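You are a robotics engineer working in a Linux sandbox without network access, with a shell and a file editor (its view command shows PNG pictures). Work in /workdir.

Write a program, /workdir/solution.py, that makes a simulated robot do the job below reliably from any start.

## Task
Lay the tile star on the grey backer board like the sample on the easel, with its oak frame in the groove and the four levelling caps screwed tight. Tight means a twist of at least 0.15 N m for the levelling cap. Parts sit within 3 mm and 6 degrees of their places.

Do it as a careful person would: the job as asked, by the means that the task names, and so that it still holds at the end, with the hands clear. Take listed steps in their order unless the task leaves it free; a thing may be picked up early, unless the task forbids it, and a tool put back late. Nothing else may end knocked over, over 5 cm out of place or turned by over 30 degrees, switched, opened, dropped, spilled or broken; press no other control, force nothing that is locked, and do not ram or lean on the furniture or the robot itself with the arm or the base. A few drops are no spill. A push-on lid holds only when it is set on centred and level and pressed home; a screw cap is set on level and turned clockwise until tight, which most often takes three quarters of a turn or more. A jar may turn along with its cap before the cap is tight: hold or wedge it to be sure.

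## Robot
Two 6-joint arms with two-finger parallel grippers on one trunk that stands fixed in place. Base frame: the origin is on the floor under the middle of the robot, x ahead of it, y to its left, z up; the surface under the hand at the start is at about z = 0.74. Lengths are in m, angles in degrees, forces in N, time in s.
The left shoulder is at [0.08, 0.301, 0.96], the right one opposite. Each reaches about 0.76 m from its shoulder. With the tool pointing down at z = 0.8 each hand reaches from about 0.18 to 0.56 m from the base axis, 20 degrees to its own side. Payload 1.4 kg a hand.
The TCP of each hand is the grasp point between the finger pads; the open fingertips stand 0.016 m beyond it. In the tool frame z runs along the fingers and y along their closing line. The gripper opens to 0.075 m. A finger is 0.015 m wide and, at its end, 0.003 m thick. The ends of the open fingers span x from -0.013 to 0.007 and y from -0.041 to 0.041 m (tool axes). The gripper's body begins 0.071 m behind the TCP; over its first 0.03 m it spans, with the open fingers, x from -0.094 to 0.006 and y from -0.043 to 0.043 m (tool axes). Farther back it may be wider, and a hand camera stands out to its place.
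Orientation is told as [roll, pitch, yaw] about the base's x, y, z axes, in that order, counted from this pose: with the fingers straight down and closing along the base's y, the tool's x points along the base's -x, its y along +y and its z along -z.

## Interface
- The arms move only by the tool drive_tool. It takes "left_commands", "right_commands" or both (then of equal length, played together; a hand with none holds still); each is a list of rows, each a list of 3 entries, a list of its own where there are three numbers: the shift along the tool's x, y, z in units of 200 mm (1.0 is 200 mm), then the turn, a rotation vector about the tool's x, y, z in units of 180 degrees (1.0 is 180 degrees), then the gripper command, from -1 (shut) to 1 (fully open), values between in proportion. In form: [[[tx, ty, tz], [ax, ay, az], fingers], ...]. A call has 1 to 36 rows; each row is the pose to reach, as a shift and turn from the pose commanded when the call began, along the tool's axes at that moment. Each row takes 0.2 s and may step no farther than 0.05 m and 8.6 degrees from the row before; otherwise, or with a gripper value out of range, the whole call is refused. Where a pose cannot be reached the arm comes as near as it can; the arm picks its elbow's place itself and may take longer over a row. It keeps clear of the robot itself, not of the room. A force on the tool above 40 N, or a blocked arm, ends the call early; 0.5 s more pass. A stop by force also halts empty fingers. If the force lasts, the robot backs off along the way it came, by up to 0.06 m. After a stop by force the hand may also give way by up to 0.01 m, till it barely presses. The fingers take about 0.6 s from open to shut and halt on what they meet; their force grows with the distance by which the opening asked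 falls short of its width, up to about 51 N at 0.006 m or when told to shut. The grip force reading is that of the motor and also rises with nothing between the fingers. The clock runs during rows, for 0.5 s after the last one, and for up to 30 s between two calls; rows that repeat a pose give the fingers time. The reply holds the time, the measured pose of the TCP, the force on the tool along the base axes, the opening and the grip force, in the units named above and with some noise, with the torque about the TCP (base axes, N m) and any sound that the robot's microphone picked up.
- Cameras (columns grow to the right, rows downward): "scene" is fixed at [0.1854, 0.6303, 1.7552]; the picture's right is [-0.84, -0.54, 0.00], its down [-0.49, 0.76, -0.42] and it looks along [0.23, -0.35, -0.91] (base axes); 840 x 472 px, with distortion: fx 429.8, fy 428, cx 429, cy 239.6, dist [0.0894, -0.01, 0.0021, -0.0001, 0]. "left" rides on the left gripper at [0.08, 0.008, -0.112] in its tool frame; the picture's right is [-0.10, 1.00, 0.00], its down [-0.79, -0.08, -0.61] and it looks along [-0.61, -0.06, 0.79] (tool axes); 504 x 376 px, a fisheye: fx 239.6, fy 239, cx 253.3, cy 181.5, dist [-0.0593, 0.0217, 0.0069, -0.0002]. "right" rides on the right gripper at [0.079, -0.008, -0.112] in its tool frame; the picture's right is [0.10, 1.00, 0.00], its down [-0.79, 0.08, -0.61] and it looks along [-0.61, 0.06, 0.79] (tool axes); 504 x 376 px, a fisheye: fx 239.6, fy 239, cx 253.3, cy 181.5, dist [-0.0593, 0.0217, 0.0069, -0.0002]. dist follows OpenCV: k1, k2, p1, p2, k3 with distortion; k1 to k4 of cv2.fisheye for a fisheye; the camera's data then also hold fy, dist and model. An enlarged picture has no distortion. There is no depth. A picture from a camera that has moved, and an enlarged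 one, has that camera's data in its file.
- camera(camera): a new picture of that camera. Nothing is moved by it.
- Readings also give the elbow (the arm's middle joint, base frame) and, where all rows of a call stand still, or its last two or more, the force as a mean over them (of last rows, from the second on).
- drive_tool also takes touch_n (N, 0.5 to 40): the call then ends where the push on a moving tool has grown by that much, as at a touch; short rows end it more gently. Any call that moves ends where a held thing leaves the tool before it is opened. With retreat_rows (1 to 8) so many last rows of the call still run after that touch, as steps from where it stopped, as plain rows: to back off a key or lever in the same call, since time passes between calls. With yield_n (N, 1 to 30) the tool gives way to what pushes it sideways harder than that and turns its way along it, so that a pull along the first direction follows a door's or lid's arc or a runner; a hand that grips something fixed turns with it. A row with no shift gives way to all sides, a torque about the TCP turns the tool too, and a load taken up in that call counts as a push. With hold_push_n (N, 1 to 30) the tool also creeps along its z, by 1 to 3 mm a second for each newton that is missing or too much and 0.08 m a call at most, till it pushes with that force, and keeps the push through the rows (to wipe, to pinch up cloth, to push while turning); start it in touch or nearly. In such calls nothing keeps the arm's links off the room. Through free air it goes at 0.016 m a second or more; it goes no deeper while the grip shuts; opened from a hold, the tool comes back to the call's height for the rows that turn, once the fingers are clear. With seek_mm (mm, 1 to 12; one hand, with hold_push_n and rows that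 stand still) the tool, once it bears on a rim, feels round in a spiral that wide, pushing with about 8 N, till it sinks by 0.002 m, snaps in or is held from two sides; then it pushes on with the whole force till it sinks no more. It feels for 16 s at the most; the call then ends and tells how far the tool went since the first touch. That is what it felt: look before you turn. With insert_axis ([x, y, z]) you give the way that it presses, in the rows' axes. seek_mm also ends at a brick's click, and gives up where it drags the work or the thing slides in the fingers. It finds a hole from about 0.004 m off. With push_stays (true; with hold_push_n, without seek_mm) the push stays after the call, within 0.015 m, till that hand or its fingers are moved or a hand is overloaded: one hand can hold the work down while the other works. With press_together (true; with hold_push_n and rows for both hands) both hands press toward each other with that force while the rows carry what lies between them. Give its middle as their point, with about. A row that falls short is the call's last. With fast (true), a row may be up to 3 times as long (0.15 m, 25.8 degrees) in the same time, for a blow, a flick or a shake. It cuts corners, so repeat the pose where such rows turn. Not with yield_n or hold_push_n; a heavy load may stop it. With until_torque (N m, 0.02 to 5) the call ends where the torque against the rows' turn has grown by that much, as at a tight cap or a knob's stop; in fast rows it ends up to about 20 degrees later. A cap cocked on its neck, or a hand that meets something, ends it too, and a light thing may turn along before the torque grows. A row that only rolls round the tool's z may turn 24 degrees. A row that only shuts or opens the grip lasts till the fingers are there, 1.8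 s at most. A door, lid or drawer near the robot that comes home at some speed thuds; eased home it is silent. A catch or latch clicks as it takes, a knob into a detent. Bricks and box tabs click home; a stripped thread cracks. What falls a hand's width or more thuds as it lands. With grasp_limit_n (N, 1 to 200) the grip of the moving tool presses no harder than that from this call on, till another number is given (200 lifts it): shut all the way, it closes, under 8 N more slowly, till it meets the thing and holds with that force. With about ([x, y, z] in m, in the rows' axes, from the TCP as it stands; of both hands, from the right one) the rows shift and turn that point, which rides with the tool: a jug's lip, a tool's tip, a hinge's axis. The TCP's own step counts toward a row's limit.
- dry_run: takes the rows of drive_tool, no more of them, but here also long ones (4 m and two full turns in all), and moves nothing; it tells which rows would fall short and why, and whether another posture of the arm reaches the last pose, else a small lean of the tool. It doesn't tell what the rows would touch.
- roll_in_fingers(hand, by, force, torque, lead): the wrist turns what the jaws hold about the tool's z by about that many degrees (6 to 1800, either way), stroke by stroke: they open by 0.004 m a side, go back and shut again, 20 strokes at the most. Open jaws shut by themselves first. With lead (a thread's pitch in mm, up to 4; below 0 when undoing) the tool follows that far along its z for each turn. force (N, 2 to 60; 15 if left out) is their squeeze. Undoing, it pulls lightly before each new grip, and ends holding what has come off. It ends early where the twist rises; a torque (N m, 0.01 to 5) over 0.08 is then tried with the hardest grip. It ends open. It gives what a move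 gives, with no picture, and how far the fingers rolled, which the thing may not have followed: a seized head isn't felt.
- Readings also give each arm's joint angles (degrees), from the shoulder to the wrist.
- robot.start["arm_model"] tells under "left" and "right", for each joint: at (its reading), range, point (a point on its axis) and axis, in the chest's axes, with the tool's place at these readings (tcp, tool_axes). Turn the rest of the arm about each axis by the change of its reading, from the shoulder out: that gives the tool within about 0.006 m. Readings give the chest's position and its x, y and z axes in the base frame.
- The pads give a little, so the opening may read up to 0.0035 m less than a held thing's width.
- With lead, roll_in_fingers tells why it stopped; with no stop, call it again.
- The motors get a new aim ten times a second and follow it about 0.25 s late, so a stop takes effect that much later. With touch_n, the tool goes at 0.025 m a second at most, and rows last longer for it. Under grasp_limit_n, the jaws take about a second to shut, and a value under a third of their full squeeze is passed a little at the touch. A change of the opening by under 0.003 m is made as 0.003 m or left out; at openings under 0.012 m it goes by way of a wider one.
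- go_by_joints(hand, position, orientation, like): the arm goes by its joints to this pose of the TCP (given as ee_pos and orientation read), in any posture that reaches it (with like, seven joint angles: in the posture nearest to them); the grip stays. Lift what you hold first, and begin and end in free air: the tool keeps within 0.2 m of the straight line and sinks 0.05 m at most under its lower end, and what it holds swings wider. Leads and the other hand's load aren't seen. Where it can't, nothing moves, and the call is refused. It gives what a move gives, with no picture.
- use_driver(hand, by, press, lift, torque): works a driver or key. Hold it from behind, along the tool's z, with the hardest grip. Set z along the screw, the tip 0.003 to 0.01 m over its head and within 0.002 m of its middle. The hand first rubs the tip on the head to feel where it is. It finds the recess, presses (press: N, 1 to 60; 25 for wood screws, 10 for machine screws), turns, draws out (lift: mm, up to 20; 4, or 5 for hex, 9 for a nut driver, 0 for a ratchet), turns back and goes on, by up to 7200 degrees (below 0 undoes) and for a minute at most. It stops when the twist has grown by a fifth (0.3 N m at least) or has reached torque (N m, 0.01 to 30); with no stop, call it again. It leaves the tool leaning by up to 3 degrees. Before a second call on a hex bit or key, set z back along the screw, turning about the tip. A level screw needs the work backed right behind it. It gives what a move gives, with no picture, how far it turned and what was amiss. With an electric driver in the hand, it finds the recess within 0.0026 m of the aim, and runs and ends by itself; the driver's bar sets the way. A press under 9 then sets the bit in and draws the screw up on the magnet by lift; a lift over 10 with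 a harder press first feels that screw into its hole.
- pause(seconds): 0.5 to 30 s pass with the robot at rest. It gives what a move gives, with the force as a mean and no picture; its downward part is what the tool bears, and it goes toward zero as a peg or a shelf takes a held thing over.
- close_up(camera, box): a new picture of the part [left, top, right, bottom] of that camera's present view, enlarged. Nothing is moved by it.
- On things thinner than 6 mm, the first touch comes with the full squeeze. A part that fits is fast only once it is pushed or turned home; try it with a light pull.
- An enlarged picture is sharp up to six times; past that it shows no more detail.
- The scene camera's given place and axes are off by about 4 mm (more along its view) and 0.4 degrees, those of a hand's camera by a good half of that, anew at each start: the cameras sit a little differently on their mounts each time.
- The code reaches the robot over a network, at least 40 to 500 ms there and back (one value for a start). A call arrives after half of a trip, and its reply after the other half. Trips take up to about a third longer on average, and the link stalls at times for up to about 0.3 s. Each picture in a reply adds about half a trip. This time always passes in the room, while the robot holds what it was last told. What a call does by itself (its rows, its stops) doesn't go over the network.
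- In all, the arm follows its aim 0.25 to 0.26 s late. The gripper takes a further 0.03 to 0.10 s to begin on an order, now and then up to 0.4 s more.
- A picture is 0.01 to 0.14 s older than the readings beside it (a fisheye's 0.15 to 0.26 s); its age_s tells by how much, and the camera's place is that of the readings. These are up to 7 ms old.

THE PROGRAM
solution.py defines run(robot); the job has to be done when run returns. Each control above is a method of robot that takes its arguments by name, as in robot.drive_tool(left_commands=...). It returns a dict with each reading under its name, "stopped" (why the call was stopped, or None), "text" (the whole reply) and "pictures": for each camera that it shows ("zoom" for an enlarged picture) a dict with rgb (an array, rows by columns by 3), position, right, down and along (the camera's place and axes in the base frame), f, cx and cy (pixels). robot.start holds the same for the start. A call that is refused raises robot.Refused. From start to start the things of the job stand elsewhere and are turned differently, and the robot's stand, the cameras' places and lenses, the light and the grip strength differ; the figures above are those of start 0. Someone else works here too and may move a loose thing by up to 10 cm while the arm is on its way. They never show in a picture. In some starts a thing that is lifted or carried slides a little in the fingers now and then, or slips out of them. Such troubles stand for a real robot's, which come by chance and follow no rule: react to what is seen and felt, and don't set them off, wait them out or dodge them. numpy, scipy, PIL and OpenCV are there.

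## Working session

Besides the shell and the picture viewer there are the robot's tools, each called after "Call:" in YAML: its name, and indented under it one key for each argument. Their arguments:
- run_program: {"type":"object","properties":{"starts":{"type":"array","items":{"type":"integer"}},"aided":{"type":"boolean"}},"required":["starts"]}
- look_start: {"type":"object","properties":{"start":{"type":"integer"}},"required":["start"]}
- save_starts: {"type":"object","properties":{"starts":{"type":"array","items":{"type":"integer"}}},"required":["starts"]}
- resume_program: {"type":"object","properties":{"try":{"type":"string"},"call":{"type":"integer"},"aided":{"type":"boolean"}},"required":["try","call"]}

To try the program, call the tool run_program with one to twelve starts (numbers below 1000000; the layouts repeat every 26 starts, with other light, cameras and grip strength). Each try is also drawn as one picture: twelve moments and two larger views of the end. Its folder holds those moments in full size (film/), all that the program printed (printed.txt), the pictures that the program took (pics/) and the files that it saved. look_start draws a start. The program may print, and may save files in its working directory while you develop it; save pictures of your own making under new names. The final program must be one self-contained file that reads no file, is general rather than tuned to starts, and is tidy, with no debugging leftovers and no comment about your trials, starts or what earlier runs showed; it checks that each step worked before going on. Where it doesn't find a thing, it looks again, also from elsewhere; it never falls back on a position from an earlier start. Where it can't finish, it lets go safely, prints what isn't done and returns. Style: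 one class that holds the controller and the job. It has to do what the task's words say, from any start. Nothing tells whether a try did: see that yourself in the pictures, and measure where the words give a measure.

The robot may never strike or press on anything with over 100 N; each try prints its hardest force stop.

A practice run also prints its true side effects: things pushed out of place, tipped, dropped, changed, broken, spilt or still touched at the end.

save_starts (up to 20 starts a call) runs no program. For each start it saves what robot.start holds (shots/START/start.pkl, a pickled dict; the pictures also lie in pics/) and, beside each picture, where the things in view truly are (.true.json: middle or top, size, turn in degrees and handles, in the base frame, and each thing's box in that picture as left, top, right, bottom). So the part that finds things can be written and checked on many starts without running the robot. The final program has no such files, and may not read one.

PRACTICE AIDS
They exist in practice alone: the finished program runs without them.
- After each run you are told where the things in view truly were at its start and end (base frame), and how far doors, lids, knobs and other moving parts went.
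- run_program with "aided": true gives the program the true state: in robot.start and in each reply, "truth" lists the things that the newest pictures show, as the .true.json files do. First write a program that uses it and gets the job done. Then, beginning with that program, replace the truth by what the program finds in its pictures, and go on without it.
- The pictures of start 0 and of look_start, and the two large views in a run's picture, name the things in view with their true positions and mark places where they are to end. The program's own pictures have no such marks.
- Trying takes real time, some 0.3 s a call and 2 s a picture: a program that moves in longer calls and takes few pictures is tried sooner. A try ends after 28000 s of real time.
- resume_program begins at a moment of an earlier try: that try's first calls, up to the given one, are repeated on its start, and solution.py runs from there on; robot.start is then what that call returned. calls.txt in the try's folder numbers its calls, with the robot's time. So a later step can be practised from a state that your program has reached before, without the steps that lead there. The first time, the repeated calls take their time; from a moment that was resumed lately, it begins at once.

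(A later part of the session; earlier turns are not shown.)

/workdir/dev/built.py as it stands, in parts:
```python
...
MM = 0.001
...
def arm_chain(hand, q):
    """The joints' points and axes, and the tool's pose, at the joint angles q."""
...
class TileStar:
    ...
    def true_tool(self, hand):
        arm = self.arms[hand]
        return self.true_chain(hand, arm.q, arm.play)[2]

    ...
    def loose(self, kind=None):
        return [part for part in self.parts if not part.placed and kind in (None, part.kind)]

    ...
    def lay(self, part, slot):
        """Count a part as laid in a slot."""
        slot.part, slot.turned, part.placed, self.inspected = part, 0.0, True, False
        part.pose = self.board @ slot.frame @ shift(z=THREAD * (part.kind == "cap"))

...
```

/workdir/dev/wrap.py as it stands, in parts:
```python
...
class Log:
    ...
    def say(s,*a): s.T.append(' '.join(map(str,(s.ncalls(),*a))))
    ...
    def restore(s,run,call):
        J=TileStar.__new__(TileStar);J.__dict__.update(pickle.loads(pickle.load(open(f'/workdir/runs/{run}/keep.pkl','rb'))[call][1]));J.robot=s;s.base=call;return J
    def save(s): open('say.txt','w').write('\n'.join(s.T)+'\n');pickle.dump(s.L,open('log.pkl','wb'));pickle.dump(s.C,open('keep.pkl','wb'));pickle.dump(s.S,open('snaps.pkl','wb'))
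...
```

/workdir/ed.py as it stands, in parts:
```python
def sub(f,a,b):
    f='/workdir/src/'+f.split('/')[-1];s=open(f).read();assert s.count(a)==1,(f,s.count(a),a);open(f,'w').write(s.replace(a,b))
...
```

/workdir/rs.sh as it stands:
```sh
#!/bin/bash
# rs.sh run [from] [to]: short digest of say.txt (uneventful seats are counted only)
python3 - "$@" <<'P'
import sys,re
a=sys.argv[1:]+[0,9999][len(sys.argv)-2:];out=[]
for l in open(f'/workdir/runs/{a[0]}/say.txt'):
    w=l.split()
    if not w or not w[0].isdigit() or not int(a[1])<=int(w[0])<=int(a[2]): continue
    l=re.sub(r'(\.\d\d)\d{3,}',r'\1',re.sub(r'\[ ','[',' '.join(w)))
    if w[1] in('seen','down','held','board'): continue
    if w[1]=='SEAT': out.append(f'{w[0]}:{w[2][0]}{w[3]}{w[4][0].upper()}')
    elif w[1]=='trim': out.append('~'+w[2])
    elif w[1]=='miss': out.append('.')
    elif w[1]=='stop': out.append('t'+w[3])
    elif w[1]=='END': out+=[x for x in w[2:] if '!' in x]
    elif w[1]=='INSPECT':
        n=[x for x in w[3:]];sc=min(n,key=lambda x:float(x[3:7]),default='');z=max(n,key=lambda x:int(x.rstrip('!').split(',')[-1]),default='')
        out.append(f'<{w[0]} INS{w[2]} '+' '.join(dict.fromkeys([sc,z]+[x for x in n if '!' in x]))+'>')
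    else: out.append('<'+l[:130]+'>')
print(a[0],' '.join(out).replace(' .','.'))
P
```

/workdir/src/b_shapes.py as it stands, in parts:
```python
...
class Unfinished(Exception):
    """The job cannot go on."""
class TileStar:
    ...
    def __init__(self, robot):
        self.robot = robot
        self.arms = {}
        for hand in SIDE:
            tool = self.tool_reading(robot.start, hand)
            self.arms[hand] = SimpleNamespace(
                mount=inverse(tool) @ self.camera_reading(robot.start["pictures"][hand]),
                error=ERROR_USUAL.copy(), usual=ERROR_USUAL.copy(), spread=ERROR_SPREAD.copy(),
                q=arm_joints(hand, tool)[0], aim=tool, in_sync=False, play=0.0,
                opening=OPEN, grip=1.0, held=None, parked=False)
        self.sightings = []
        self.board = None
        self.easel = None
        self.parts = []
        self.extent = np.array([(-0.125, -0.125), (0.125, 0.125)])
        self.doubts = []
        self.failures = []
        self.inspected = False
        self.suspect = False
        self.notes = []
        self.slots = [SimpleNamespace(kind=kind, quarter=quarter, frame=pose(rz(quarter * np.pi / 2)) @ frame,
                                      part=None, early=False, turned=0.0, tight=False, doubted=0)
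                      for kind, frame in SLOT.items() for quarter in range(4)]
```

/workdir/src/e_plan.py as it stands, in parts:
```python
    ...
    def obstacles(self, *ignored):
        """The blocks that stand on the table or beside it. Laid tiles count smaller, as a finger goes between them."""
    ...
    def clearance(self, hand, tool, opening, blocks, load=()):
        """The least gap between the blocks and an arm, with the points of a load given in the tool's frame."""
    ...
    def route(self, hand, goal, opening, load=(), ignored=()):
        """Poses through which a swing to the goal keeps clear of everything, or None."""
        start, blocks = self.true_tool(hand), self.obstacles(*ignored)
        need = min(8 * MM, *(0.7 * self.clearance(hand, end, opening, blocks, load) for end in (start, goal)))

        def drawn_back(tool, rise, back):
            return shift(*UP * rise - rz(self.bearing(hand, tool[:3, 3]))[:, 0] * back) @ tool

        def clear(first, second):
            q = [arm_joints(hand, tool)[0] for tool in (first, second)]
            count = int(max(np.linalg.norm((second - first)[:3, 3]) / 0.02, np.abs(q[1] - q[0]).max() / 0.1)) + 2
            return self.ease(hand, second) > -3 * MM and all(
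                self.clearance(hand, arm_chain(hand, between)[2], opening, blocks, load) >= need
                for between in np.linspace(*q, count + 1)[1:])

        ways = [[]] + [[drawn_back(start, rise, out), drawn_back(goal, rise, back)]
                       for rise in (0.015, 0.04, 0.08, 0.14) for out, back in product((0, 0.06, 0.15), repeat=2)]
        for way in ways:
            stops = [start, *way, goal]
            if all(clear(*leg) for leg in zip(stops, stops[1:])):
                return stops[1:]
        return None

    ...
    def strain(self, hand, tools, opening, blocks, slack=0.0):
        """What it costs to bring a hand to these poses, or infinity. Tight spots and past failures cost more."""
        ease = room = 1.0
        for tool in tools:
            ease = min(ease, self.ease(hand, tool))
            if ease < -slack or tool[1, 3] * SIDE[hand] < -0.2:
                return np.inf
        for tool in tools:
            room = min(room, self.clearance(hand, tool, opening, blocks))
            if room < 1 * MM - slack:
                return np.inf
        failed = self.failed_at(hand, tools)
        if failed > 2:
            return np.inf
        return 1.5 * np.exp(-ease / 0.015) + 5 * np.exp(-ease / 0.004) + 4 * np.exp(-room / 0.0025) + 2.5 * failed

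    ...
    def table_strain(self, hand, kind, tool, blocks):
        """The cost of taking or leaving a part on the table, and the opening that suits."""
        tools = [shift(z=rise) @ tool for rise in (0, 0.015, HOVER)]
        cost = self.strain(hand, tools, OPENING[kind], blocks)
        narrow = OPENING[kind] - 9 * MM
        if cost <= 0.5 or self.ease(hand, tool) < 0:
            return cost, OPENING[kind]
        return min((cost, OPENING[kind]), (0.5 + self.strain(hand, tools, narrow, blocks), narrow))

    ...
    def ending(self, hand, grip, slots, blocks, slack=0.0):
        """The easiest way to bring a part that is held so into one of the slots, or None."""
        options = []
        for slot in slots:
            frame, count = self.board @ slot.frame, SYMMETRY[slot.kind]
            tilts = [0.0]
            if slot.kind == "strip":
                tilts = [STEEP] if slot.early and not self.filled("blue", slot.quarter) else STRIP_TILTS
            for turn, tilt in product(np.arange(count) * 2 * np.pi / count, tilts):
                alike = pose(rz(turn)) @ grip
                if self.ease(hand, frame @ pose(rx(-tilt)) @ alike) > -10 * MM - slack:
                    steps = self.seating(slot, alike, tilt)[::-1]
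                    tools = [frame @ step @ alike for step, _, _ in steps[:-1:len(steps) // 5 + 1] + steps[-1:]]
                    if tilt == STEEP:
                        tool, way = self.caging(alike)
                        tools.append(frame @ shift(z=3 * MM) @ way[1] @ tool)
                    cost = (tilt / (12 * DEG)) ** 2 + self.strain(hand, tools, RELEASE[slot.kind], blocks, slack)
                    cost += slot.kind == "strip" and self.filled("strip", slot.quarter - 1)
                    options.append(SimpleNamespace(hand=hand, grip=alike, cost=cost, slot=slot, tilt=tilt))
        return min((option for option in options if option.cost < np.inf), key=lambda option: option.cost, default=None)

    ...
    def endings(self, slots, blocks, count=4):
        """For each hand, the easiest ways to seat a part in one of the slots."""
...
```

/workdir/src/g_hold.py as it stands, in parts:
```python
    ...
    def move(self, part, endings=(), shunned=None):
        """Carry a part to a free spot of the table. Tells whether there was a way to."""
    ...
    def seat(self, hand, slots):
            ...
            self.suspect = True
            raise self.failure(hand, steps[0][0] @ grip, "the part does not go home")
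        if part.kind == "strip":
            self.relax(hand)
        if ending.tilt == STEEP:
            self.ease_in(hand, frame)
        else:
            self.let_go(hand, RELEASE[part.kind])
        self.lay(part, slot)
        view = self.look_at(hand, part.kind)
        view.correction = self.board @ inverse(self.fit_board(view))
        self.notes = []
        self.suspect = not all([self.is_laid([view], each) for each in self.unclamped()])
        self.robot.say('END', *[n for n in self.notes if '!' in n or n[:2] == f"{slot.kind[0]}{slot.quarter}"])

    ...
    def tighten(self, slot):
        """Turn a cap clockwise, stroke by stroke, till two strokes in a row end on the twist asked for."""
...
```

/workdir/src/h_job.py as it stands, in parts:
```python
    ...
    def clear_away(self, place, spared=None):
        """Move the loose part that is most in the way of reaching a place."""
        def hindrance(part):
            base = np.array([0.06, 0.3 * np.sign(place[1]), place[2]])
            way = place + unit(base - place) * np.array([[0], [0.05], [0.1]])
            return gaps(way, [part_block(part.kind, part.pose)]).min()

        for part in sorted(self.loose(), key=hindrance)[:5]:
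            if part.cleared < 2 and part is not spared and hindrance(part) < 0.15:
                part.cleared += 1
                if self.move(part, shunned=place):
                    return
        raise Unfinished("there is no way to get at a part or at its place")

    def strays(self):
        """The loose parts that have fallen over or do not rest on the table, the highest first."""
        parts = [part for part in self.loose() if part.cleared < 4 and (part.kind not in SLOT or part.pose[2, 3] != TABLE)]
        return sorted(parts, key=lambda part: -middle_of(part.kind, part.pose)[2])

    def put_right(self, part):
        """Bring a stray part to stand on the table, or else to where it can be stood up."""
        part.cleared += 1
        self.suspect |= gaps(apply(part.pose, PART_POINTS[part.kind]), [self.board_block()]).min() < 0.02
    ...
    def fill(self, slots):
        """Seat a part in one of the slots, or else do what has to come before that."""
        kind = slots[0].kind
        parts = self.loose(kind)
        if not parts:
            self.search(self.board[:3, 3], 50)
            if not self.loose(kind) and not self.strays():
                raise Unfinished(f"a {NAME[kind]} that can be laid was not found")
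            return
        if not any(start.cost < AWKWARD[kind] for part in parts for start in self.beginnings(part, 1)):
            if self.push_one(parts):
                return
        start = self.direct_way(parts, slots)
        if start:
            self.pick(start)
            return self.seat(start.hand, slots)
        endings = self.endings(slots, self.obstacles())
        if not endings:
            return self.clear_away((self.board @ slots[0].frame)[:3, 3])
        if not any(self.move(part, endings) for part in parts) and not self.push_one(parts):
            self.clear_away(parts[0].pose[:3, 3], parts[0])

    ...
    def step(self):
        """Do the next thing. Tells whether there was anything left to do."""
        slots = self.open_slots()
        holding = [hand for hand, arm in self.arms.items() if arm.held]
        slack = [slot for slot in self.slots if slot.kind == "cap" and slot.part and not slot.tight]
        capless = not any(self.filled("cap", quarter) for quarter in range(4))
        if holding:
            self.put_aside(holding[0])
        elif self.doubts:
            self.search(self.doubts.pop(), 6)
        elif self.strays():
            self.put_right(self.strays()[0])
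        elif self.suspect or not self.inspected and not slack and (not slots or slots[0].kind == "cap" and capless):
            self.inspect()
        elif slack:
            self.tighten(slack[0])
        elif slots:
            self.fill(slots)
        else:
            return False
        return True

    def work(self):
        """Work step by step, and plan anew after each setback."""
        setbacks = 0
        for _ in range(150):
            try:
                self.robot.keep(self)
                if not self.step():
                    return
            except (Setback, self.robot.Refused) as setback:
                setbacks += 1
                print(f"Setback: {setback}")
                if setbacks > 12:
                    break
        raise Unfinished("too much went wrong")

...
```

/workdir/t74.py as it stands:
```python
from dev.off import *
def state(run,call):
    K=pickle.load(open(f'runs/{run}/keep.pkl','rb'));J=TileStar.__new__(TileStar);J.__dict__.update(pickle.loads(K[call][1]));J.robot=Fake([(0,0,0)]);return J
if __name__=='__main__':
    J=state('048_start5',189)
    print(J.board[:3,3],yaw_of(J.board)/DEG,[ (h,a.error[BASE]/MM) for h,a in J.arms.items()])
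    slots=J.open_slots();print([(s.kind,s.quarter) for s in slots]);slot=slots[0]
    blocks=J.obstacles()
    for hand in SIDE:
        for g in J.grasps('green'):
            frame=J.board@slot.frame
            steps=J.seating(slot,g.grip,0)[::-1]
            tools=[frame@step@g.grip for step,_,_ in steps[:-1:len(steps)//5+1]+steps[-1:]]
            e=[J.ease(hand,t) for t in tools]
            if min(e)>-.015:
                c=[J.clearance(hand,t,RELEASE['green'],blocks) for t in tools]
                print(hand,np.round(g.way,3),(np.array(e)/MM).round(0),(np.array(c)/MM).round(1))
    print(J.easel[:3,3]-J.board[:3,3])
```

```bash
cd /workdir && cat > /tmp/p1.py <<'E'
from ed import *
sub('src/e_plan.py','''        """Poses through which a swing to the goal keeps clear of everything, or None."""
        start, blocks = self.true_tool(hand), self.obstacles(*ignored)
        need = min(8 * MM, *(0.7 * self.clearance(hand, end, opening, blocks, load) for end in (start, goal)))
''','''        """Poses through which a swing to the goal keeps clear of everything, or None. Near its ends it may pass closer."""
        start, blocks = self.true_tool(hand), self.obstacles(*ignored)
        ends = [(end, self.clearance(hand, end, opening, blocks, load)) for end in (start, goal)]

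        def roomy(tool):
            needs = [min(0.7 * room, room - 1.5 * MM) + 0.03 * np.linalg.norm((tool - end)[:3, 3]) for end, room in ends]
            return self.clearance(hand, tool, opening, blocks, load) >= min(8 * MM, *needs)
''')
sub('src/e_plan.py','''            return self.ease(hand, second) > -3 * MM and all(
                self.clearance(hand, arm_chain(hand, between)[2], opening, blocks, load) >= need
                for between in np.linspace(*q, count + 1)[1:])
''','''            return self.ease(hand, second) > -3 * MM - self.slack and all(
                roomy(arm_chain(hand, between)[2]) for between in np.linspace(*q, count + 1)[1:])
''')
sub('src/e_plan.py','''        ease = room = 1.0
        for tool in tools:
            ease = min''','''        ease, room, slack = 1.0, 1.0, slack + self.slack
        for tool in tools:
            ease = min''')
sub('src/e_plan.py','''        if cost <= 0.5 or self.ease(hand, tool) < 0:''','''        if cost <= 0.5 or self.ease(hand, tool) < -self.slack:''')
sub('src/e_plan.py','''> -10 * MM - slack:''','''> -15 * MM:''')
sub('src/h_job.py','''                if self.move(part, shunned=place):
                    return
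        raise Unfinished("there is no way to get at a part or at its place")
''','''                if self.move(part, shunned=place):
                    return
        self.loosen()

    def loosen(self):
        """Plan with smaller margins of reach and room from now till a part is laid, and forgive past failures."""
        if self.slack > 3 * MM:
            raise Unfinished("there is no way to get at a part or at its place")
        self.slack += 2 * MM
        self.failures = self.failures[-1:]
        self.robot.say('LOOSEN', self.slack)
''')
sub('src/h_job.py','''        if not endings:
            return self.clear_away((self.board @ slots[0].frame)[:3, 3])
''','''        if not endings and not self.endings(slots, self.obstacles(*self.loose()), 1):
            return self.loosen()
        if not endings:
            return self.clear_away((self.board @ slots[0].frame)[:3, 3])
''')
sub('src/b_shapes.py','''        self.failures = []
''','''        self.failures = []
        self.slack = 0.0
''')
sub('src/h_job.py','slack = [slot for slot in self.slots if slot.kind == "cap"','untight = [slot for slot in self.slots if slot.kind == "cap"')
sub('src/h_job.py','not self.inspected and not slack and','not self.inspected and not untight and')
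sub('src/h_job.py','''        elif slack:
            self.tighten(slack[0])''','''        elif untight:
            self.tighten(untight[0])''')
sub('src/g_hold.py','''        self.lay(part, slot)
''','''        self.lay(part, slot)
        self.slack = 0.0
''')
sub('src/h_job.py','setbacks > 12','setbacks > 25')
E
PYTHONPATH=. python3 /tmp/p1.py
sed -i "s/J.robot=s;s.base=call;return J/J.__dict__.setdefault('slack',0.0);J.robot=s;s.base=call;return J/" dev/wrap.py
sed -i "s/J.robot=Fake(\[(0,0,0)\]);return J/J.__dict__.setdefault('slack',0.0);J.robot=Fake([(0,0,0)]);return J/" t74.py
OMP_NUM_THREADS=1 python3 t76.py | sed -n 3,8p; ./build.sh dev/all.py; cat src/f_start.py | sed -n 26,89p
```

```text
start -0.0016250732087572939 -0.0039118366674248915 [  7.6642  86.8821  13.7608  30.8122  -1.7994 -81.7688]
[ 0.4305 -0.2324  0.8102] 0.035 0.1487 [ 10.  32. 103.  35.  -2. -10.] True
[ 0.4555 -0.2323  0.8102] 0.035 0.1248 [ 9. 37. 95. 38. -2. -9.] True
[ 0.4617 -0.2346  0.8102] 0.035 0.1192 [  8.  38.  93.  41.  -6. -38.] True
[ 0.4304 -0.2074  0.8102] 0.035 0.1435 [ 14.  33. 101.  36.  -2. -13.] True
[ 0.4306 -0.2574  0.8102] 0.035 0.1523 [  6.  31. 104.  34.  -1.  -6.] True
                                  (0.10, -55, 15, 0), (0.09, 0, 10, -15)):
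            tool = self.stance(hand, target, distance, *np.array(angles) * DEG)
            if tool is None:
                continue
            self.swing(hand, [tool])
            view = self.look(hand)
            found = self.fit(view, EDGES["board"], self.board, [2 * DEG] * 3 + [8 * MM] * 3, reach=10 * MM)
            if found.score < 0.7:
                found = self.spot_board(view)
            if found.score > 0.7:
                self.add_sighting(view, found)
                self.calibrate()
        self.fit_fingers(self.look(hand, FINGER_VIEW))

    def find_easel(self, hand):
        side = SIDE[hand]
        self.swing(hand, [self.tool_pose(self.board[:3, 3] + [-0.03, 0.08 * side, 0.2], -18 * DEG * side, 55 * DEG)])
        found = self.spot_easel(self.look(hand))
        if found.score > 0.7:
            self.easel = found.pose

    def get_ready(self):
        """Calibrate both arms and list all the parts."""
        for hand in sorted(SIDE, key=lambda hand: -abs(self.true_tool(hand)[1, 3])):
            self.park(hand)
        for hand in SIDE:
            self.find_board(hand)
            if self.easel is None:
                self.find_easel(hand)
            for bearing, radius, z, lean in SURVEY:
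                self.swing(hand, [self.polar(hand, bearing * DEG, radius, z, lean * DEG)])
                self.survey_view(self.look(hand))
            self.park(hand)
        for kind in SLOT:
            seen = sorted(self.loose(kind), key=lambda part: -sum(each.quality for each in self.sightings if each.part is part))
            for part in seen[4:]:
                self.forget(part)
        self.widen_extent()

    def views_of(self, place, distance=0.16):
        """Look at a place from three sides, with the arm that is nearer to it, as far as that can be done."""
        hand, views = "left" if place[1] > 0 else "right", []
        for spin, lean, roll in np.array([(25, 0, -16), (0, 26, 0), (-25, 0, 16)]) * DEG:
            tools = (self.stance(hand, place, distance, spin, lean + more * DEG, roll) for more in (0, 15, 30))
            tool = next((tool for tool in tools
                         if tool is not None and self.clearance(hand, tool, OPEN, self.obstacles()) > 0.015), None)
            if tool is not None:
                with suppress(Setback):
                    self.go(hand, tool, OPEN)
                    views.append(self.look(hand))
                    views[-1].correction = self.board @ inverse(self.fit_board(views[-1]))
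        return views

    def search(self, place, count):
        """Take stock at a place, and at so many places around it as long as a part is missing."""
        places = [np.r_[place[:2] + 0.13 * np.array(step), TABLE] for step in product(range(-9, 10), repeat=2)]
        for each in sorted(places, key=lambda each: np.linalg.norm(each - place)):
            local = apply(inverse(self.board), each)[:2]
            views = np.all((local > self.extent[0] - 0.07) & (local < self.extent[1] + 0.07)) and self.views_of(each)
            if views:
                self.take_stock(views)
                count -= 1
                if count < 0 or not self.missing():
                    return
```

Call:
run_program:
  starts: [20,21,23,24,25,11,7]

```text
start 20: the program ran to its end; ended at 1371 s after 602 calls; force stops 0; side effects: none; picture: runs/050_start20/film.png
truly, at the start (base frame, m): blue and white tile middle [0.287, 0.056, 0.745], turned 93.0 degrees; green and white tile middle [0.356, -0.194, 0.745], turned -29.0 degrees; oak frame strip middle [0.663, 0.214, 0.752], turned 60.0 degrees; blue and white tile middle [0.483, 0.232, 0.745], turned 132.0 degrees; green and white tile middle [0.35, -0.32, 0.745], turned 83.0 degrees; oak frame strip middle [0.549, -0.45, 0.752], turned -63.0 degrees; blue and white tile middle [0.284, -0.026, 0.745], turned 172.0 degrees; green and white tile middle [0.646, -0.199, 0.745], turned 98.0 degrees; oak frame strip middle [0.557, 0.327, 0.752], turned 95.0 degrees; blue and white tile middle [0.345, 0.443, 0.745], turned -62.0 degrees; green and white tile middle [0.401, -0.43, 0.745], turned 166.0 degrees; oak frame strip middle [0.559, -0.291, 0.752], turned -18.0 degrees; levelling cap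 middle [0.322, 0.311, 0.751], turned 103.0 degrees; levelling cap middle [0.257, -0.282, 0.751], turned -140.0 degrees; levelling cap middle [0.402, 0.156, 0.751], turned 124.0 degrees; levelling cap middle [0.274, -0.122, 0.751], turned 22.0 degrees
truly, at the end (base frame, m): blue and white tile middle [0.404, 0.011, 0.761], turned 90.0 degrees; green and white tile middle [0.404, 0.071, 0.761], turned 90.0 degrees; oak frame strip middle [0.459, 0.106, 0.763], turned 0.0 degrees; blue and white tile middle [0.526, 0.009, 0.761], turned -90.0 degrees; green and white tile middle [0.404, -0.051, 0.761], turned -179.0 degrees; oak frame strip middle [0.369, 0.003, 0.763], turned 90.0 degrees; blue and white tile middle [0.465, -0.051, 0.761], turned -180.0 degrees; green and white tile middle [0.526, 0.071, 0.761], turned 0.0 degrees; oak frame strip middle [0.561, 0.017, 0.763], turned 90.0 degrees; blue and white tile middle [0.465, 0.071, 0.761], turned 0.0 degrees; green and white tile middle [0.526, -0.051, 0.761], turned -90.0 degrees; oak frame strip middle [0.472, -0.086, 0.763], turned 0.0 degrees; levelling cap middle [0.495, 0.04, 0.777], turned 116.0 degrees; levelling cap middle [0.435, -0.021, 0.777], turned -49.0 degrees; levelling cap middle [0.435, 0.04, 0.777], turned 126.0 degrees; levelling cap middle [0.495, -0.021, 0.777], turned -80.0 degrees
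91 Setback: a part slipped out of the fingers
99 Setback: a part is not where it was
602 The star is laid and framed, and its caps are tight

start 21: the program ran to its end; ended at 2375 s after 958 calls; force stops 0; side effects: none; picture: runs/050_start21/film.png
truly, at the start (base frame, m): blue and white tile middle [0.325, 0.121, 0.745], turned 84.0 degrees; green and white tile middle [0.422, -0.408, 0.745], turned -129.0 degrees; oak frame strip middle [0.481, 0.174, 0.752], turned -87.0 degrees; blue and white tile middle [0.386, 0.227, 0.745], turned -130.0 degrees; green and white tile middle [0.312, -0.241, 0.745], turned 53.0 degrees; oak frame strip middle [0.514, -0.4, 0.752], turned -86.0 degrees; blue and white tile middle [0.733, 0.138, 0.745], turned -146.0 degrees; green and white tile middle [0.303, -0.364, 0.745], turned -153.0 degrees; oak frame strip middle [0.575, 0.143, 0.752], turned -126.0 degrees; blue and white tile middle [0.619, 0.318, 0.745], turned -51.0 degrees; green and white tile middle [0.384, -0.6, 0.745], turned -54.0 degrees; oak frame strip middle [0.669, -0.444, 0.752], turned 99.0 degrees; levelling cap middle [0.283, 0.252, 0.751], turned 124.0 degrees; levelling cap middle [0.395, -0.296, 0.751], turned 57.0 degrees; levelling cap middle [0.408, 0.089, 0.751], turned -13.0 degrees; levelling cap middle [0.656, -0.292, 0.751], turned -101.0 degrees
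truly, at the end (base frame, m): blue and white tile middle [0.404, -0.09, 0.761], turned 90.0 degrees; green and white tile middle [0.526, -0.029, 0.761], turned 0.0 degrees; oak frame strip middle [0.561, -0.088, 0.763], turned -90.0 degrees; blue and white tile middle [0.465, -0.151, 0.761], turned 180.0 degrees; green and white tile middle [0.405, -0.027, 0.761], turned 89.0 degrees; oak frame strip middle [0.46, -0.186, 0.763], turned 180.0 degrees; blue and white tile middle [0.526, -0.09, 0.761], turned -90.0 degrees; green and white tile middle [0.403, -0.15, 0.761], turned 180.0 degrees; oak frame strip middle [0.284, -0.001, 0.752], turned -91.0 degrees; blue and white tile middle [0.467, -0.025, 0.761], turned -5.0 degrees; green and white tile middle [0.526, -0.15, 0.761], turned -90.0 degrees; oak frame strip middle [0.669, -0.444, 0.752], turned 99.0 degrees; levelling cap middle [0.283, 0.252, 0.751], turned 124.0 degrees; levelling cap middle [0.395, -0.296, 0.751], turned 57.0 degrees; levelling cap middle [0.408, 0.089, 0.751], turned -13.0 degrees; levelling cap middle [0.656, -0.292, 0.751], turned -101.0 degrees
121 Setback: a part is not where it was
254 Setback: the part has slid too far in the fingers
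277 Setback: the part has slid too far in the fingers
295 Setback: the part sits awry in the fingers
322 Setback: the part does not go home
328 Setback: a part is not where it was
361 A green tile is not in its place
423 Setback: the part does not go home
456 Setback: the part does not go home
467 A green tile is not in its place
529 Setback: the part does not go home
540 A green tile is not in its place
555 Setback: the fingers did not get hold
571 Setback: the fingers did not get hold
630 Setback: the part has slid too far in the fingers
653 Setback: the part has slid too far in the fingers
676 Setback: the part has slid too far in the fingers
699 Setback: the part has slid too far in the fingers
722 Setback: the part has slid too far in the fingers
745 Setback: the part has slid too far in the fingers
768 Setback: the part has slid too far in the fingers
791 Setback: the part has slid too far in the fingers
814 Setback: the part has slid too far in the fingers
837 Setback: the part has slid too far in the fingers
860 Setback: the part has slid too far in the fingers
883 Setback: the part has slid too far in the fingers
906 Setback: the part has slid too far in the fingers
929 Setback: the part has slid too far in the fingers
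952 Setback: the part has slid too far in the fingers
952 Cannot go on: too much went wrong
958 Not done: a frame strip is not laid, a frame strip is not laid, a levelling cap is not laid, a levelling cap is not laid, a levelling cap is not laid, a levelling cap is not laid

start 23: the program ran to its end; ended at 1354 s after 566 calls; force stops 0; side effects: none; picture: runs/050_start23/film.png
truly, at the start (base frame, m): blue and white tile middle [0.297, -0.101, 0.745], turned 30.0 degrees; green and white tile middle [0.391, -0.39, 0.745], turned 110.0 degrees; oak frame strip middle [0.495, 0.159, 0.752], turned -81.0 degrees; blue and white tile middle [0.306, 0.016, 0.745], turned -11.0 degrees; green and white tile middle [0.293, -0.437, 0.745], turned -87.0 degrees; oak frame strip middle [0.505, -0.483, 0.752], turned 93.0 degrees; blue and white tile middle [0.382, 0.181, 0.745], turned 162.0 degrees; green and white tile middle [0.357, -0.296, 0.745], turned 75.0 degrees; oak frame strip middle [0.568, 0.198, 0.752], turned -92.0 degrees; blue and white tile middle [0.366, 0.366, 0.745], turned -47.0 degrees; green and white tile middle [0.407, -0.539, 0.745], turned -118.0 degrees; oak frame strip middle [0.609, -0.277, 0.752], turned 167.0 degrees; levelling cap middle [0.293, 0.286, 0.751], turned 113.0 degrees; levelling cap middle [0.445, -0.307, 0.751], turned -126.0 degrees; levelling cap middle [0.652, 0.196, 0.751], turned 97.0 degrees; levelling cap middle [0.409, -0.466, 0.751], turned 168.0 degrees
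truly, at the end (base frame, m): blue and white tile middle [0.526, -0.09, 0.761], turned -90.0 degrees; green and white tile middle [0.526, -0.029, 0.761], turned 0.0 degrees; oak frame strip middle [0.561, -0.083, 0.763], turned -90.0 degrees; blue and white tile middle [0.404, -0.09, 0.761], turned 90.0 degrees; green and white tile middle [0.404, -0.029, 0.761], turned 90.0 degrees; oak frame strip middle [0.472, -0.186, 0.763], turned -180.0 degrees; blue and white tile middle [0.464, -0.151, 0.761], turned 179.0 degrees; green and white tile middle [0.404, -0.151, 0.761], turned -179.0 degrees; oak frame strip middle [0.46, 0.006, 0.763], turned 0.0 degrees; blue and white tile middle [0.465, -0.029, 0.761], turned 0.0 degrees; green and white tile middle [0.526, -0.151, 0.761], turned -90.0 degrees; oak frame strip middle [0.369, -0.097, 0.763], turned -90.0 degrees; levelling cap middle [0.435, -0.06, 0.777], turned -15.0 degrees; levelling cap middle [0.495, -0.121, 0.777], turned -111.0 degrees; levelling cap middle [0.434, -0.121, 0.777], turned 30.0 degrees; levelling cap middle [0.495, -0.06, 0.777], turned -152.0 degrees
566 The star is laid and framed, and its caps are tight

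start 24: the program ran to its end; ended at 1406 s after 584 calls; force stops 0; side effects: none; picture: runs/050_start24/film.png
truly, at the start (base frame, m): blue and white tile middle [0.352, 0.153, 0.745], turned 63.0 degrees; green and white tile middle [0.492, -0.36, 0.745], turned 92.0 degrees; oak frame strip middle [0.443, 0.453, 0.752], turned 104.0 degrees; blue and white tile middle [0.536, 0.225, 0.745], turned 143.0 degrees; green and white tile middle [0.48, -0.202, 0.745], turned -164.0 degrees; oak frame strip middle [0.576, -0.305, 0.752], turned 177.0 degrees; blue and white tile middle [0.7, 0.188, 0.745], turned 140.0 degrees; green and white tile middle [0.358, -0.105, 0.745], turned 3.0 degrees; oak frame strip middle [0.453, 0.237, 0.752], turned -93.0 degrees; blue and white tile middle [0.634, 0.347, 0.745], turned 41.0 degrees; green and white tile middle [0.614, -0.415, 0.745], turned 63.0 degrees; oak frame strip middle [0.716, -0.203, 0.752], turned 143.0 degrees; levelling cap middle [0.396, 0.239, 0.751], turned 122.0 degrees; levelling cap middle [0.347, -0.235, 0.751], turned -39.0 degrees; levelling cap middle [0.625, 0.201, 0.751], turned -9.0 degrees; levelling cap middle [0.504, -0.437, 0.751], turned 80.0 degrees
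truly, at the end (base frame, m): blue and white tile middle [0.515, -0.051, 0.761], turned -180.0 degrees; green and white tile middle [0.454, 0.071, 0.761], turned 90.0 degrees; oak frame strip middle [0.611, 0.017, 0.763], turned -90.0 degrees; blue and white tile middle [0.454, 0.01, 0.761], turned 90.0 degrees; green and white tile middle [0.454, -0.051, 0.761], turned 180.0 degrees; oak frame strip middle [0.522, -0.086, 0.763], turned 180.0 degrees; blue and white tile middle [0.576, 0.01, 0.761], turned -90.0 degrees; green and white tile middle [0.576, 0.071, 0.761], turned 0.0 degrees; oak frame strip middle [0.419, 0.003, 0.763], turned -90.0 degrees; blue and white tile middle [0.515, 0.071, 0.761], turned 0.0 degrees; green and white tile middle [0.576, -0.051, 0.761], turned -90.0 degrees; oak frame strip middle [0.51, 0.106, 0.763], turned -180.0 degrees; levelling cap middle [0.545, 0.04, 0.777], turned 157.0 degrees; levelling cap middle [0.545, -0.02, 0.777], turned 17.0 degrees; levelling cap middle [0.485, 0.04, 0.777], turned -78.0 degrees; levelling cap middle [0.485, -0.02, 0.777], turned 114.0 degrees
584 The star is laid and framed, and its caps are tight

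start 25: the program ran to its end; ended at 1449 s after 584 calls; force stops 0; side effects: none; picture: runs/050_start25/film.png
truly, at the start (base frame, m): blue and white tile middle [0.449, 0.198, 0.745], turned 174.0 degrees; green and white tile middle [0.303, -0.007, 0.745], turned 19.0 degrees; oak frame strip middle [0.505, 0.23, 0.752], turned -90.0 degrees; blue and white tile middle [0.534, 0.428, 0.745], turned -33.0 degrees; green and white tile middle [0.293, -0.245, 0.745], turned -75.0 degrees; oak frame strip middle [0.561, -0.381, 0.752], turned -148.0 degrees; blue and white tile middle [0.56, 0.261, 0.745], turned 88.0 degrees; green and white tile middle [0.284, -0.118, 0.745], turned -72.0 degrees; oak frame strip middle [0.306, 0.189, 0.752], turned 45.0 degrees; blue and white tile middle [0.645, 0.136, 0.745], turned 26.0 degrees; green and white tile middle [0.384, -0.259, 0.745], turned -161.0 degrees; oak frame strip middle [0.611, -0.218, 0.752], turned 154.0 degrees; levelling cap middle [0.42, 0.306, 0.751], turned -54.0 degrees; levelling cap middle [0.316, -0.346, 0.751], turned -98.0 degrees; levelling cap middle [0.401, 0.381, 0.751], turned 101.0 degrees; levelling cap middle [0.388, -0.344, 0.751], turned 112.0 degrees
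truly, at the end (base frame, m): blue and white tile middle [0.404, -0.04, 0.761], turned 90.0 degrees; green and white tile middle [0.404, 0.021, 0.761], turned 90.0 degrees; oak frame strip middle [0.561, -0.033, 0.763], turned -90.0 degrees; blue and white tile middle [0.465, 0.021, 0.761], turned 0.0 degrees; green and white tile middle [0.526, -0.101, 0.761], turned -90.0 degrees; oak frame strip middle [0.472, -0.136, 0.763], turned 180.0 degrees; blue and white tile middle [0.465, -0.101, 0.761], turned 180.0 degrees; green and white tile middle [0.404, -0.101, 0.761], turned -180.0 degrees; oak frame strip middle [0.46, 0.056, 0.763], turned 0.0 degrees; blue and white tile middle [0.526, -0.04, 0.761], turned -90.0 degrees; green and white tile middle [0.525, 0.021, 0.761], turned 0.0 degrees; oak frame strip middle [0.369, -0.047, 0.763], turned -90.0 degrees; levelling cap middle [0.435, -0.07, 0.777], turned -73.0 degrees; levelling cap middle [0.495, -0.01, 0.777], turned 4.0 degrees; levelling cap middle [0.435, -0.01, 0.777], turned -4.0 degrees; levelling cap middle [0.495, -0.07, 0.777], turned -162.0 degrees
105 Setback: the fingers did not get hold
584 The star is laid and framed, and its caps are tight

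start 11: the program ran to its end; ended at 1522 s after 627 calls; force stops 0; side effects: none; picture: runs/050_start11/film.png
truly, at the start (base frame, m): blue and white tile middle [0.396, 0.045, 0.745], turned 141.0 degrees; green and white tile middle [0.403, -0.113, 0.745], turned -86.0 degrees; oak frame strip middle [0.593, 0.279, 0.752], turned -80.0 degrees; blue and white tile middle [0.392, 0.278, 0.745], turned -107.0 degrees; green and white tile middle [0.424, -0.422, 0.745], turned 167.0 degrees; oak frame strip middle [0.529, -0.313, 0.752], turned -84.0 degrees; blue and white tile middle [0.637, 0.453, 0.745], turned -26.0 degrees; green and white tile middle [0.64, -0.202, 0.745], turned -107.0 degrees; oak frame strip middle [0.765, 0.184, 0.752], turned 6.0 degrees; blue and white tile middle [0.469, 0.364, 0.745], turned 94.0 degrees; green and white tile middle [0.727, -0.247, 0.745], turned 21.0 degrees; oak frame strip middle [0.636, -0.369, 0.752], turned 106.0 degrees; levelling cap middle [0.446, 0.132, 0.751], turned 97.0 degrees; levelling cap middle [0.425, -0.245, 0.751], turned 175.0 degrees; levelling cap middle [0.499, 0.233, 0.751], turned -127.0 degrees; levelling cap middle [0.38, -0.301, 0.751], turned -73.0 degrees
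truly, at the end (base frame, m): blue and white tile middle [0.565, -0.101, 0.761], turned 180.0 degrees; green and white tile middle [0.625, -0.101, 0.761], turned -90.0 degrees; oak frame strip middle [0.469, -0.047, 0.763], turned -90.0 degrees; blue and white tile middle [0.504, -0.041, 0.761], turned 90.0 degrees; green and white tile middle [0.504, -0.101, 0.761], turned 180.0 degrees; oak frame strip middle [0.661, -0.033, 0.763], turned 90.0 degrees; blue and white tile middle [0.627, -0.04, 0.761], turned -89.0 degrees; green and white tile middle [0.504, 0.021, 0.761], turned 90.0 degrees; oak frame strip middle [0.56, 0.056, 0.763], turned 0.0 degrees; blue and white tile middle [0.565, 0.021, 0.761], turned 0.0 degrees; green and white tile middle [0.626, 0.021, 0.761], turned 0.0 degrees; oak frame strip middle [0.572, -0.136, 0.763], turned -180.0 degrees; levelling cap middle [0.535, -0.01, 0.777], turned 69.0 degrees; levelling cap middle [0.595, -0.071, 0.777], turned 127.0 degrees; levelling cap middle [0.535, -0.071, 0.777], turned 173.0 degrees; levelling cap middle [0.595, -0.01, 0.777], turned -117.0 degrees
627 The star is laid and framed, and its caps are tight

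start 7: the program ran to its end; ended at 2096 s after 728 calls; force stops 0; side effects: none; picture: runs/050_start7/film.png
truly, at the start (base frame, m): blue and white tile middle [0.35, -0.082, 0.745], turned -136.0 degrees; green and white tile middle [0.397, -0.346, 0.745], turned -36.0 degrees; oak frame strip middle [0.753, 0.233, 0.752], turned -84.0 degrees; blue and white tile middle [0.366, 0.274, 0.745], turned -153.0 degrees; green and white tile middle [0.471, -0.228, 0.745], turned -161.0 degrees; oak frame strip middle [0.554, -0.277, 0.752], turned -77.0 degrees; blue and white tile middle [0.669, -0.073, 0.745], turned -89.0 degrees; green and white tile middle [0.325, -0.197, 0.745], turned 101.0 degrees; oak frame strip middle [0.621, 0.246, 0.752], turned -86.0 degrees; blue and white tile middle [0.455, 0.455, 0.745], turned -45.0 degrees; green and white tile middle [0.583, -0.488, 0.745], turned -65.0 degrees; oak frame strip middle [0.705, -0.304, 0.752], turned 118.0 degrees; levelling cap middle [0.498, 0.336, 0.751], turned 116.0 degrees; levelling cap middle [0.398, -0.422, 0.751], turned -95.0 degrees; levelling cap middle [0.523, 0.12, 0.751], turned -159.0 degrees; levelling cap middle [0.479, -0.378, 0.751], turned -90.0 degrees
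truly, at the end (base frame, m): 
84 A frame strip is not in its place
104 Setback: a part is not where it was
183 Setback: a part is not where it was
308 Setback: a part slipped out of the fingers
728 The star is laid and framed, and its caps are tight
```

```bash
cd /workdir; ./rs.sh 050_start21 | cut -c1-3800; ./rs.sh 050_start7
```

```text
050_start21 64:b2R. 78:b1L. 91:b3L. <98 DRAG blue [0.73 0.14] [0.72 0.19] left 4 45 6.7> <100 push 0.91 1.0 [5. 1.5 -4.3 0. 0. 0.4]> <108 FOUND 0.93 1.0 blue [707.7 190.6 740. 0. 0. -60.2]> <108 DRAG blue [0.71 0.19] [0.7 0.22] left 3 35 4.7> <110 push 0.91 1.0 [1.2 0.8 -3.8 0. 0. 0.1]> <118 MOVE blue left False [0.7 0.22] [0.38 0.2 ] -30 5.2> <121 !! Setback: a part is not where it was> <127 FOUND 0.94 1.0 blue [688.1 224.7 740. 0. 0. -63.9]> <127 MOVE blue left False [0.69 0.22] [0.38 0.2 ] -30 6.1> 145:b0R. 158:g2R. 171:g1R. 184:g3R. 197:g0R. 211:s0L. 227:s3R. 242:s2R.. <254 !! Setback: the part has slid too far in the fingers> 265:s2R.. <277 !! Setback: the part has slid too far in the fingers> 288:s2R. <295 !! Setback: the part sits awry in the fingers> 306:s2R... <322 !! Setback: the part does not go home> <328 !! Setback: a part is not where it was> <337 FOUND 0.71 1.0 fallen strip [416.6 203.1 740. 0. 0. 29.4]> <347 taken 0.0112 0.0231> <361 !! A green tile is not in its place> <361 INS3 s3:0.78/0.8/0,0,0/0.79,-0 b1:0.96/1.0/6,5,0/0.96,1 g1:0.95/0.9/12,10,0!> <367 FOUND 0.95 1.0 green [409.3 -21.2 757.2 -0.1 1. 79.4]> <367 MOVE green left False [0.41 -0.02] [0.46 0.2 ] 60 2.2> <386 INS3 s3:0.78/0.8/0,0,0/0.78,-0 b1:0.96/1.0/6,5,0/0.96,1> 393:g1L. 407:s2R... <423 !! Setback: the part does not go home> <434 INS3 s3:0.79/0.8/0,0,0/0.77,2 s0:0.83/0.6/1,0,0/0.83,2> 440:s2R... <456 !! Setback: the part does not go home> <467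 !! A green tile is not in its place> <467 INS3 s3:0.78/0.8/0,0,0/0.75,2 g1:0.96/0.9/9,3,0!> <473 FOUND 0.96 1.0 green [406.5 -20. 757.4 -0.6 0.7 87. ]> <473 MOVE green left False [0.41 -0.02] [0.46 0.2 ] 60 2.0> <492 INS3 s3:0.79/0.8/0,0,0/0.74,1 b1:0.96/1.0/6,5,0/0.96,1> 499:g1L. 513:s2R... <529 !! Setback: the part does not go home> <540 !! A green tile is not in its place> <540 INS3 s3:0.78/0.8/0,0,0/0.78,-1 b1:0.96/1.0/6,5,0/0.96,1 g1:0.96/0.9/10,4,0!> <546 FOUND 0.96 1.0 green [407.2 -20.2 757.4 -0.6 0.8 85.8]> <546 MOVE green left False [0.41 -0.02] [0.46 0.2 ] 60 2.0> <555 !! Setback: the fingers did not get hold> <562 MOVE green left False [0.41 -0.02] [0.46 0.2 ] 60 2.1> <571 !! Setback: the fingers did not get hold> <578 MOVE green left False [0.41 -0.02] [0.46 0.2 ] 60 2.3> <597 INS3 s3:0.77/0.8/0,0,0/0.77,-0 b1:0.96/1.0/6,5,0/0.96,1> 604:g1L. 618:s2R.. <630 !! Setback: the part has slid too far in the fingers> 641:s2R.. <653 !! Setback: the part has slid too far in the fingers> 664:s2R.. <676 !! Setback: the part has slid too far in the fingers> 687:s2R.. <699 !! Setback: the part has slid too far in the fingers> 710:s2R.. <722 !! Setback: the part has slid too far in the fingers> 733:s2R.. <745 !! Setback: the part has slid too far in the fingers> 756:s2R.. <768 !! Setback: the part has slid too far in the fingers> 779:s2R.. <791 !! Setback: the part has slid too far in the fingers> 802:s2R.. <814 !! Setback: the part has slid too far in the fingers> 825:s2R.. <837 !! Setback: the part has slid too far in the fingers> 848:s2R.. <860 !! Setback: the part has slid too far in the fingers> 871:s2R.. <883 !! Setback: the part has slid too far in the fingers> 894:s2R.. <906 !! Setback: the part has slid too far in the fingers> 917:s2R.. <929 !! Setback: the part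 has slid too far in the fingers> 940:s2R.. <952 !! Setback: the part has slid too far in the fingers> <952 !! Cannot go on: too much went wrong> <958 !! Not done: a frame strip is not laid, a frame strip is not laid, a levelling cap is not laid, a levelling cap is not laid, a>
050_start7 64:s0R ~2.1 ~-0.5. s0:0.39/0.6/2,1,0! <84 !! A frame strip is not in its place> <84 INS3 s0:0.48/0.6/4,8,1!> <90 FOUND 0.75 1.0 fallen strip [625.5 -35.8 754.4 0.4 -1. 90.5]> <90 DRAG fallen strip [0.63 -0.04] [0.6 0.04] right 25 35 7.6> <92 push 0.87 0.3 [-2.1 0.9 -1.2 0.5 -0.2 -0.7]> <104 !! Setback: a part is not where it was> <110 FOUND 0.91 0.97 fallen strip [611.8 -3.5 754.9 0.7 1.6 87. ]> <110 DRAG fallen strip [0.61 -0. ] [0.6 -0.03] left 17 35 6.8> <112 push 0.92 0.33 [1.1 -1.7 -4.2 -0.6 -1.2 1.3]> <121 FOUND 0.85 0.98 fallen strip [612.8 -7.5 753.7 1.2 0.2 87.3]> <121 DRAG fallen strip [0.61 -0.01] [0.59 0.07] right 24 35 8.4> <123 push 0.89 0.3 [-1.7 0.7 -1.2 -0.9 0.3 -0.6]> <132 FOUND 0.92 0.94 fallen strip [603.3 23.4 755.3 0.6 1.1 82.2]> <143 taken 0.011 0.023> <158 INS3 > 164:s0R ~-1.8 ~-1.4 ~1.2. <183 !! Setback: a part is not where it was> <187 FOUND 0.96 1.0 blue [331.4 224.7 743. -2.3 2.4 -68.3]> <187 MOVE blue left False [0.33 0.22] [0.41 0.22] -30 0.5> 204:b2L. 217:b1L. 231:b3R. <238 DRAG blue [0.67 -0.07] [0.67 -0.15] right 3 35 7.1> <240 push 0.96 0.23 [0.6 0.2 0. 0. 0. 0.4]> 254:b0R. 267:g2R. 280:g1R. 294:g3R. 307:g0R <308 !! Setback: a part slipped out of the fingers> <315 FOUND 0.89 1.0 green [623.5 -399.5 740. 0. 0. -56.8]> 321:g0R. 336:s3L. s0:0.91/0.6/1,1,0! <352 INS3 s0:0.83/0.6/1,1,0/0.81,2 b0:0.94/0.9/0,1,0/0.96,2> 358:s2R. <368 MOVE strip left False [0.76 0.23] [0.49 0.24] 0 15.3> 386:s1L. <402 INS3 s0:0.82/0.5/1,1,0/0.81,1 s1:0.83/0.6/0,0,0/0.83,4> 408:c3R.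 t1427 t1429 485:c0R. t1436 t1449 569:c1L. t1431 t1435 649:c2L. t1445 t1450 <727 INS3 s0:0.82/0.5/1,1,0/0.83,-0 s1:0.86/0.6/0,0,0/0.85,4> <728 !! The star is laid and framed, and its caps are tight>
```

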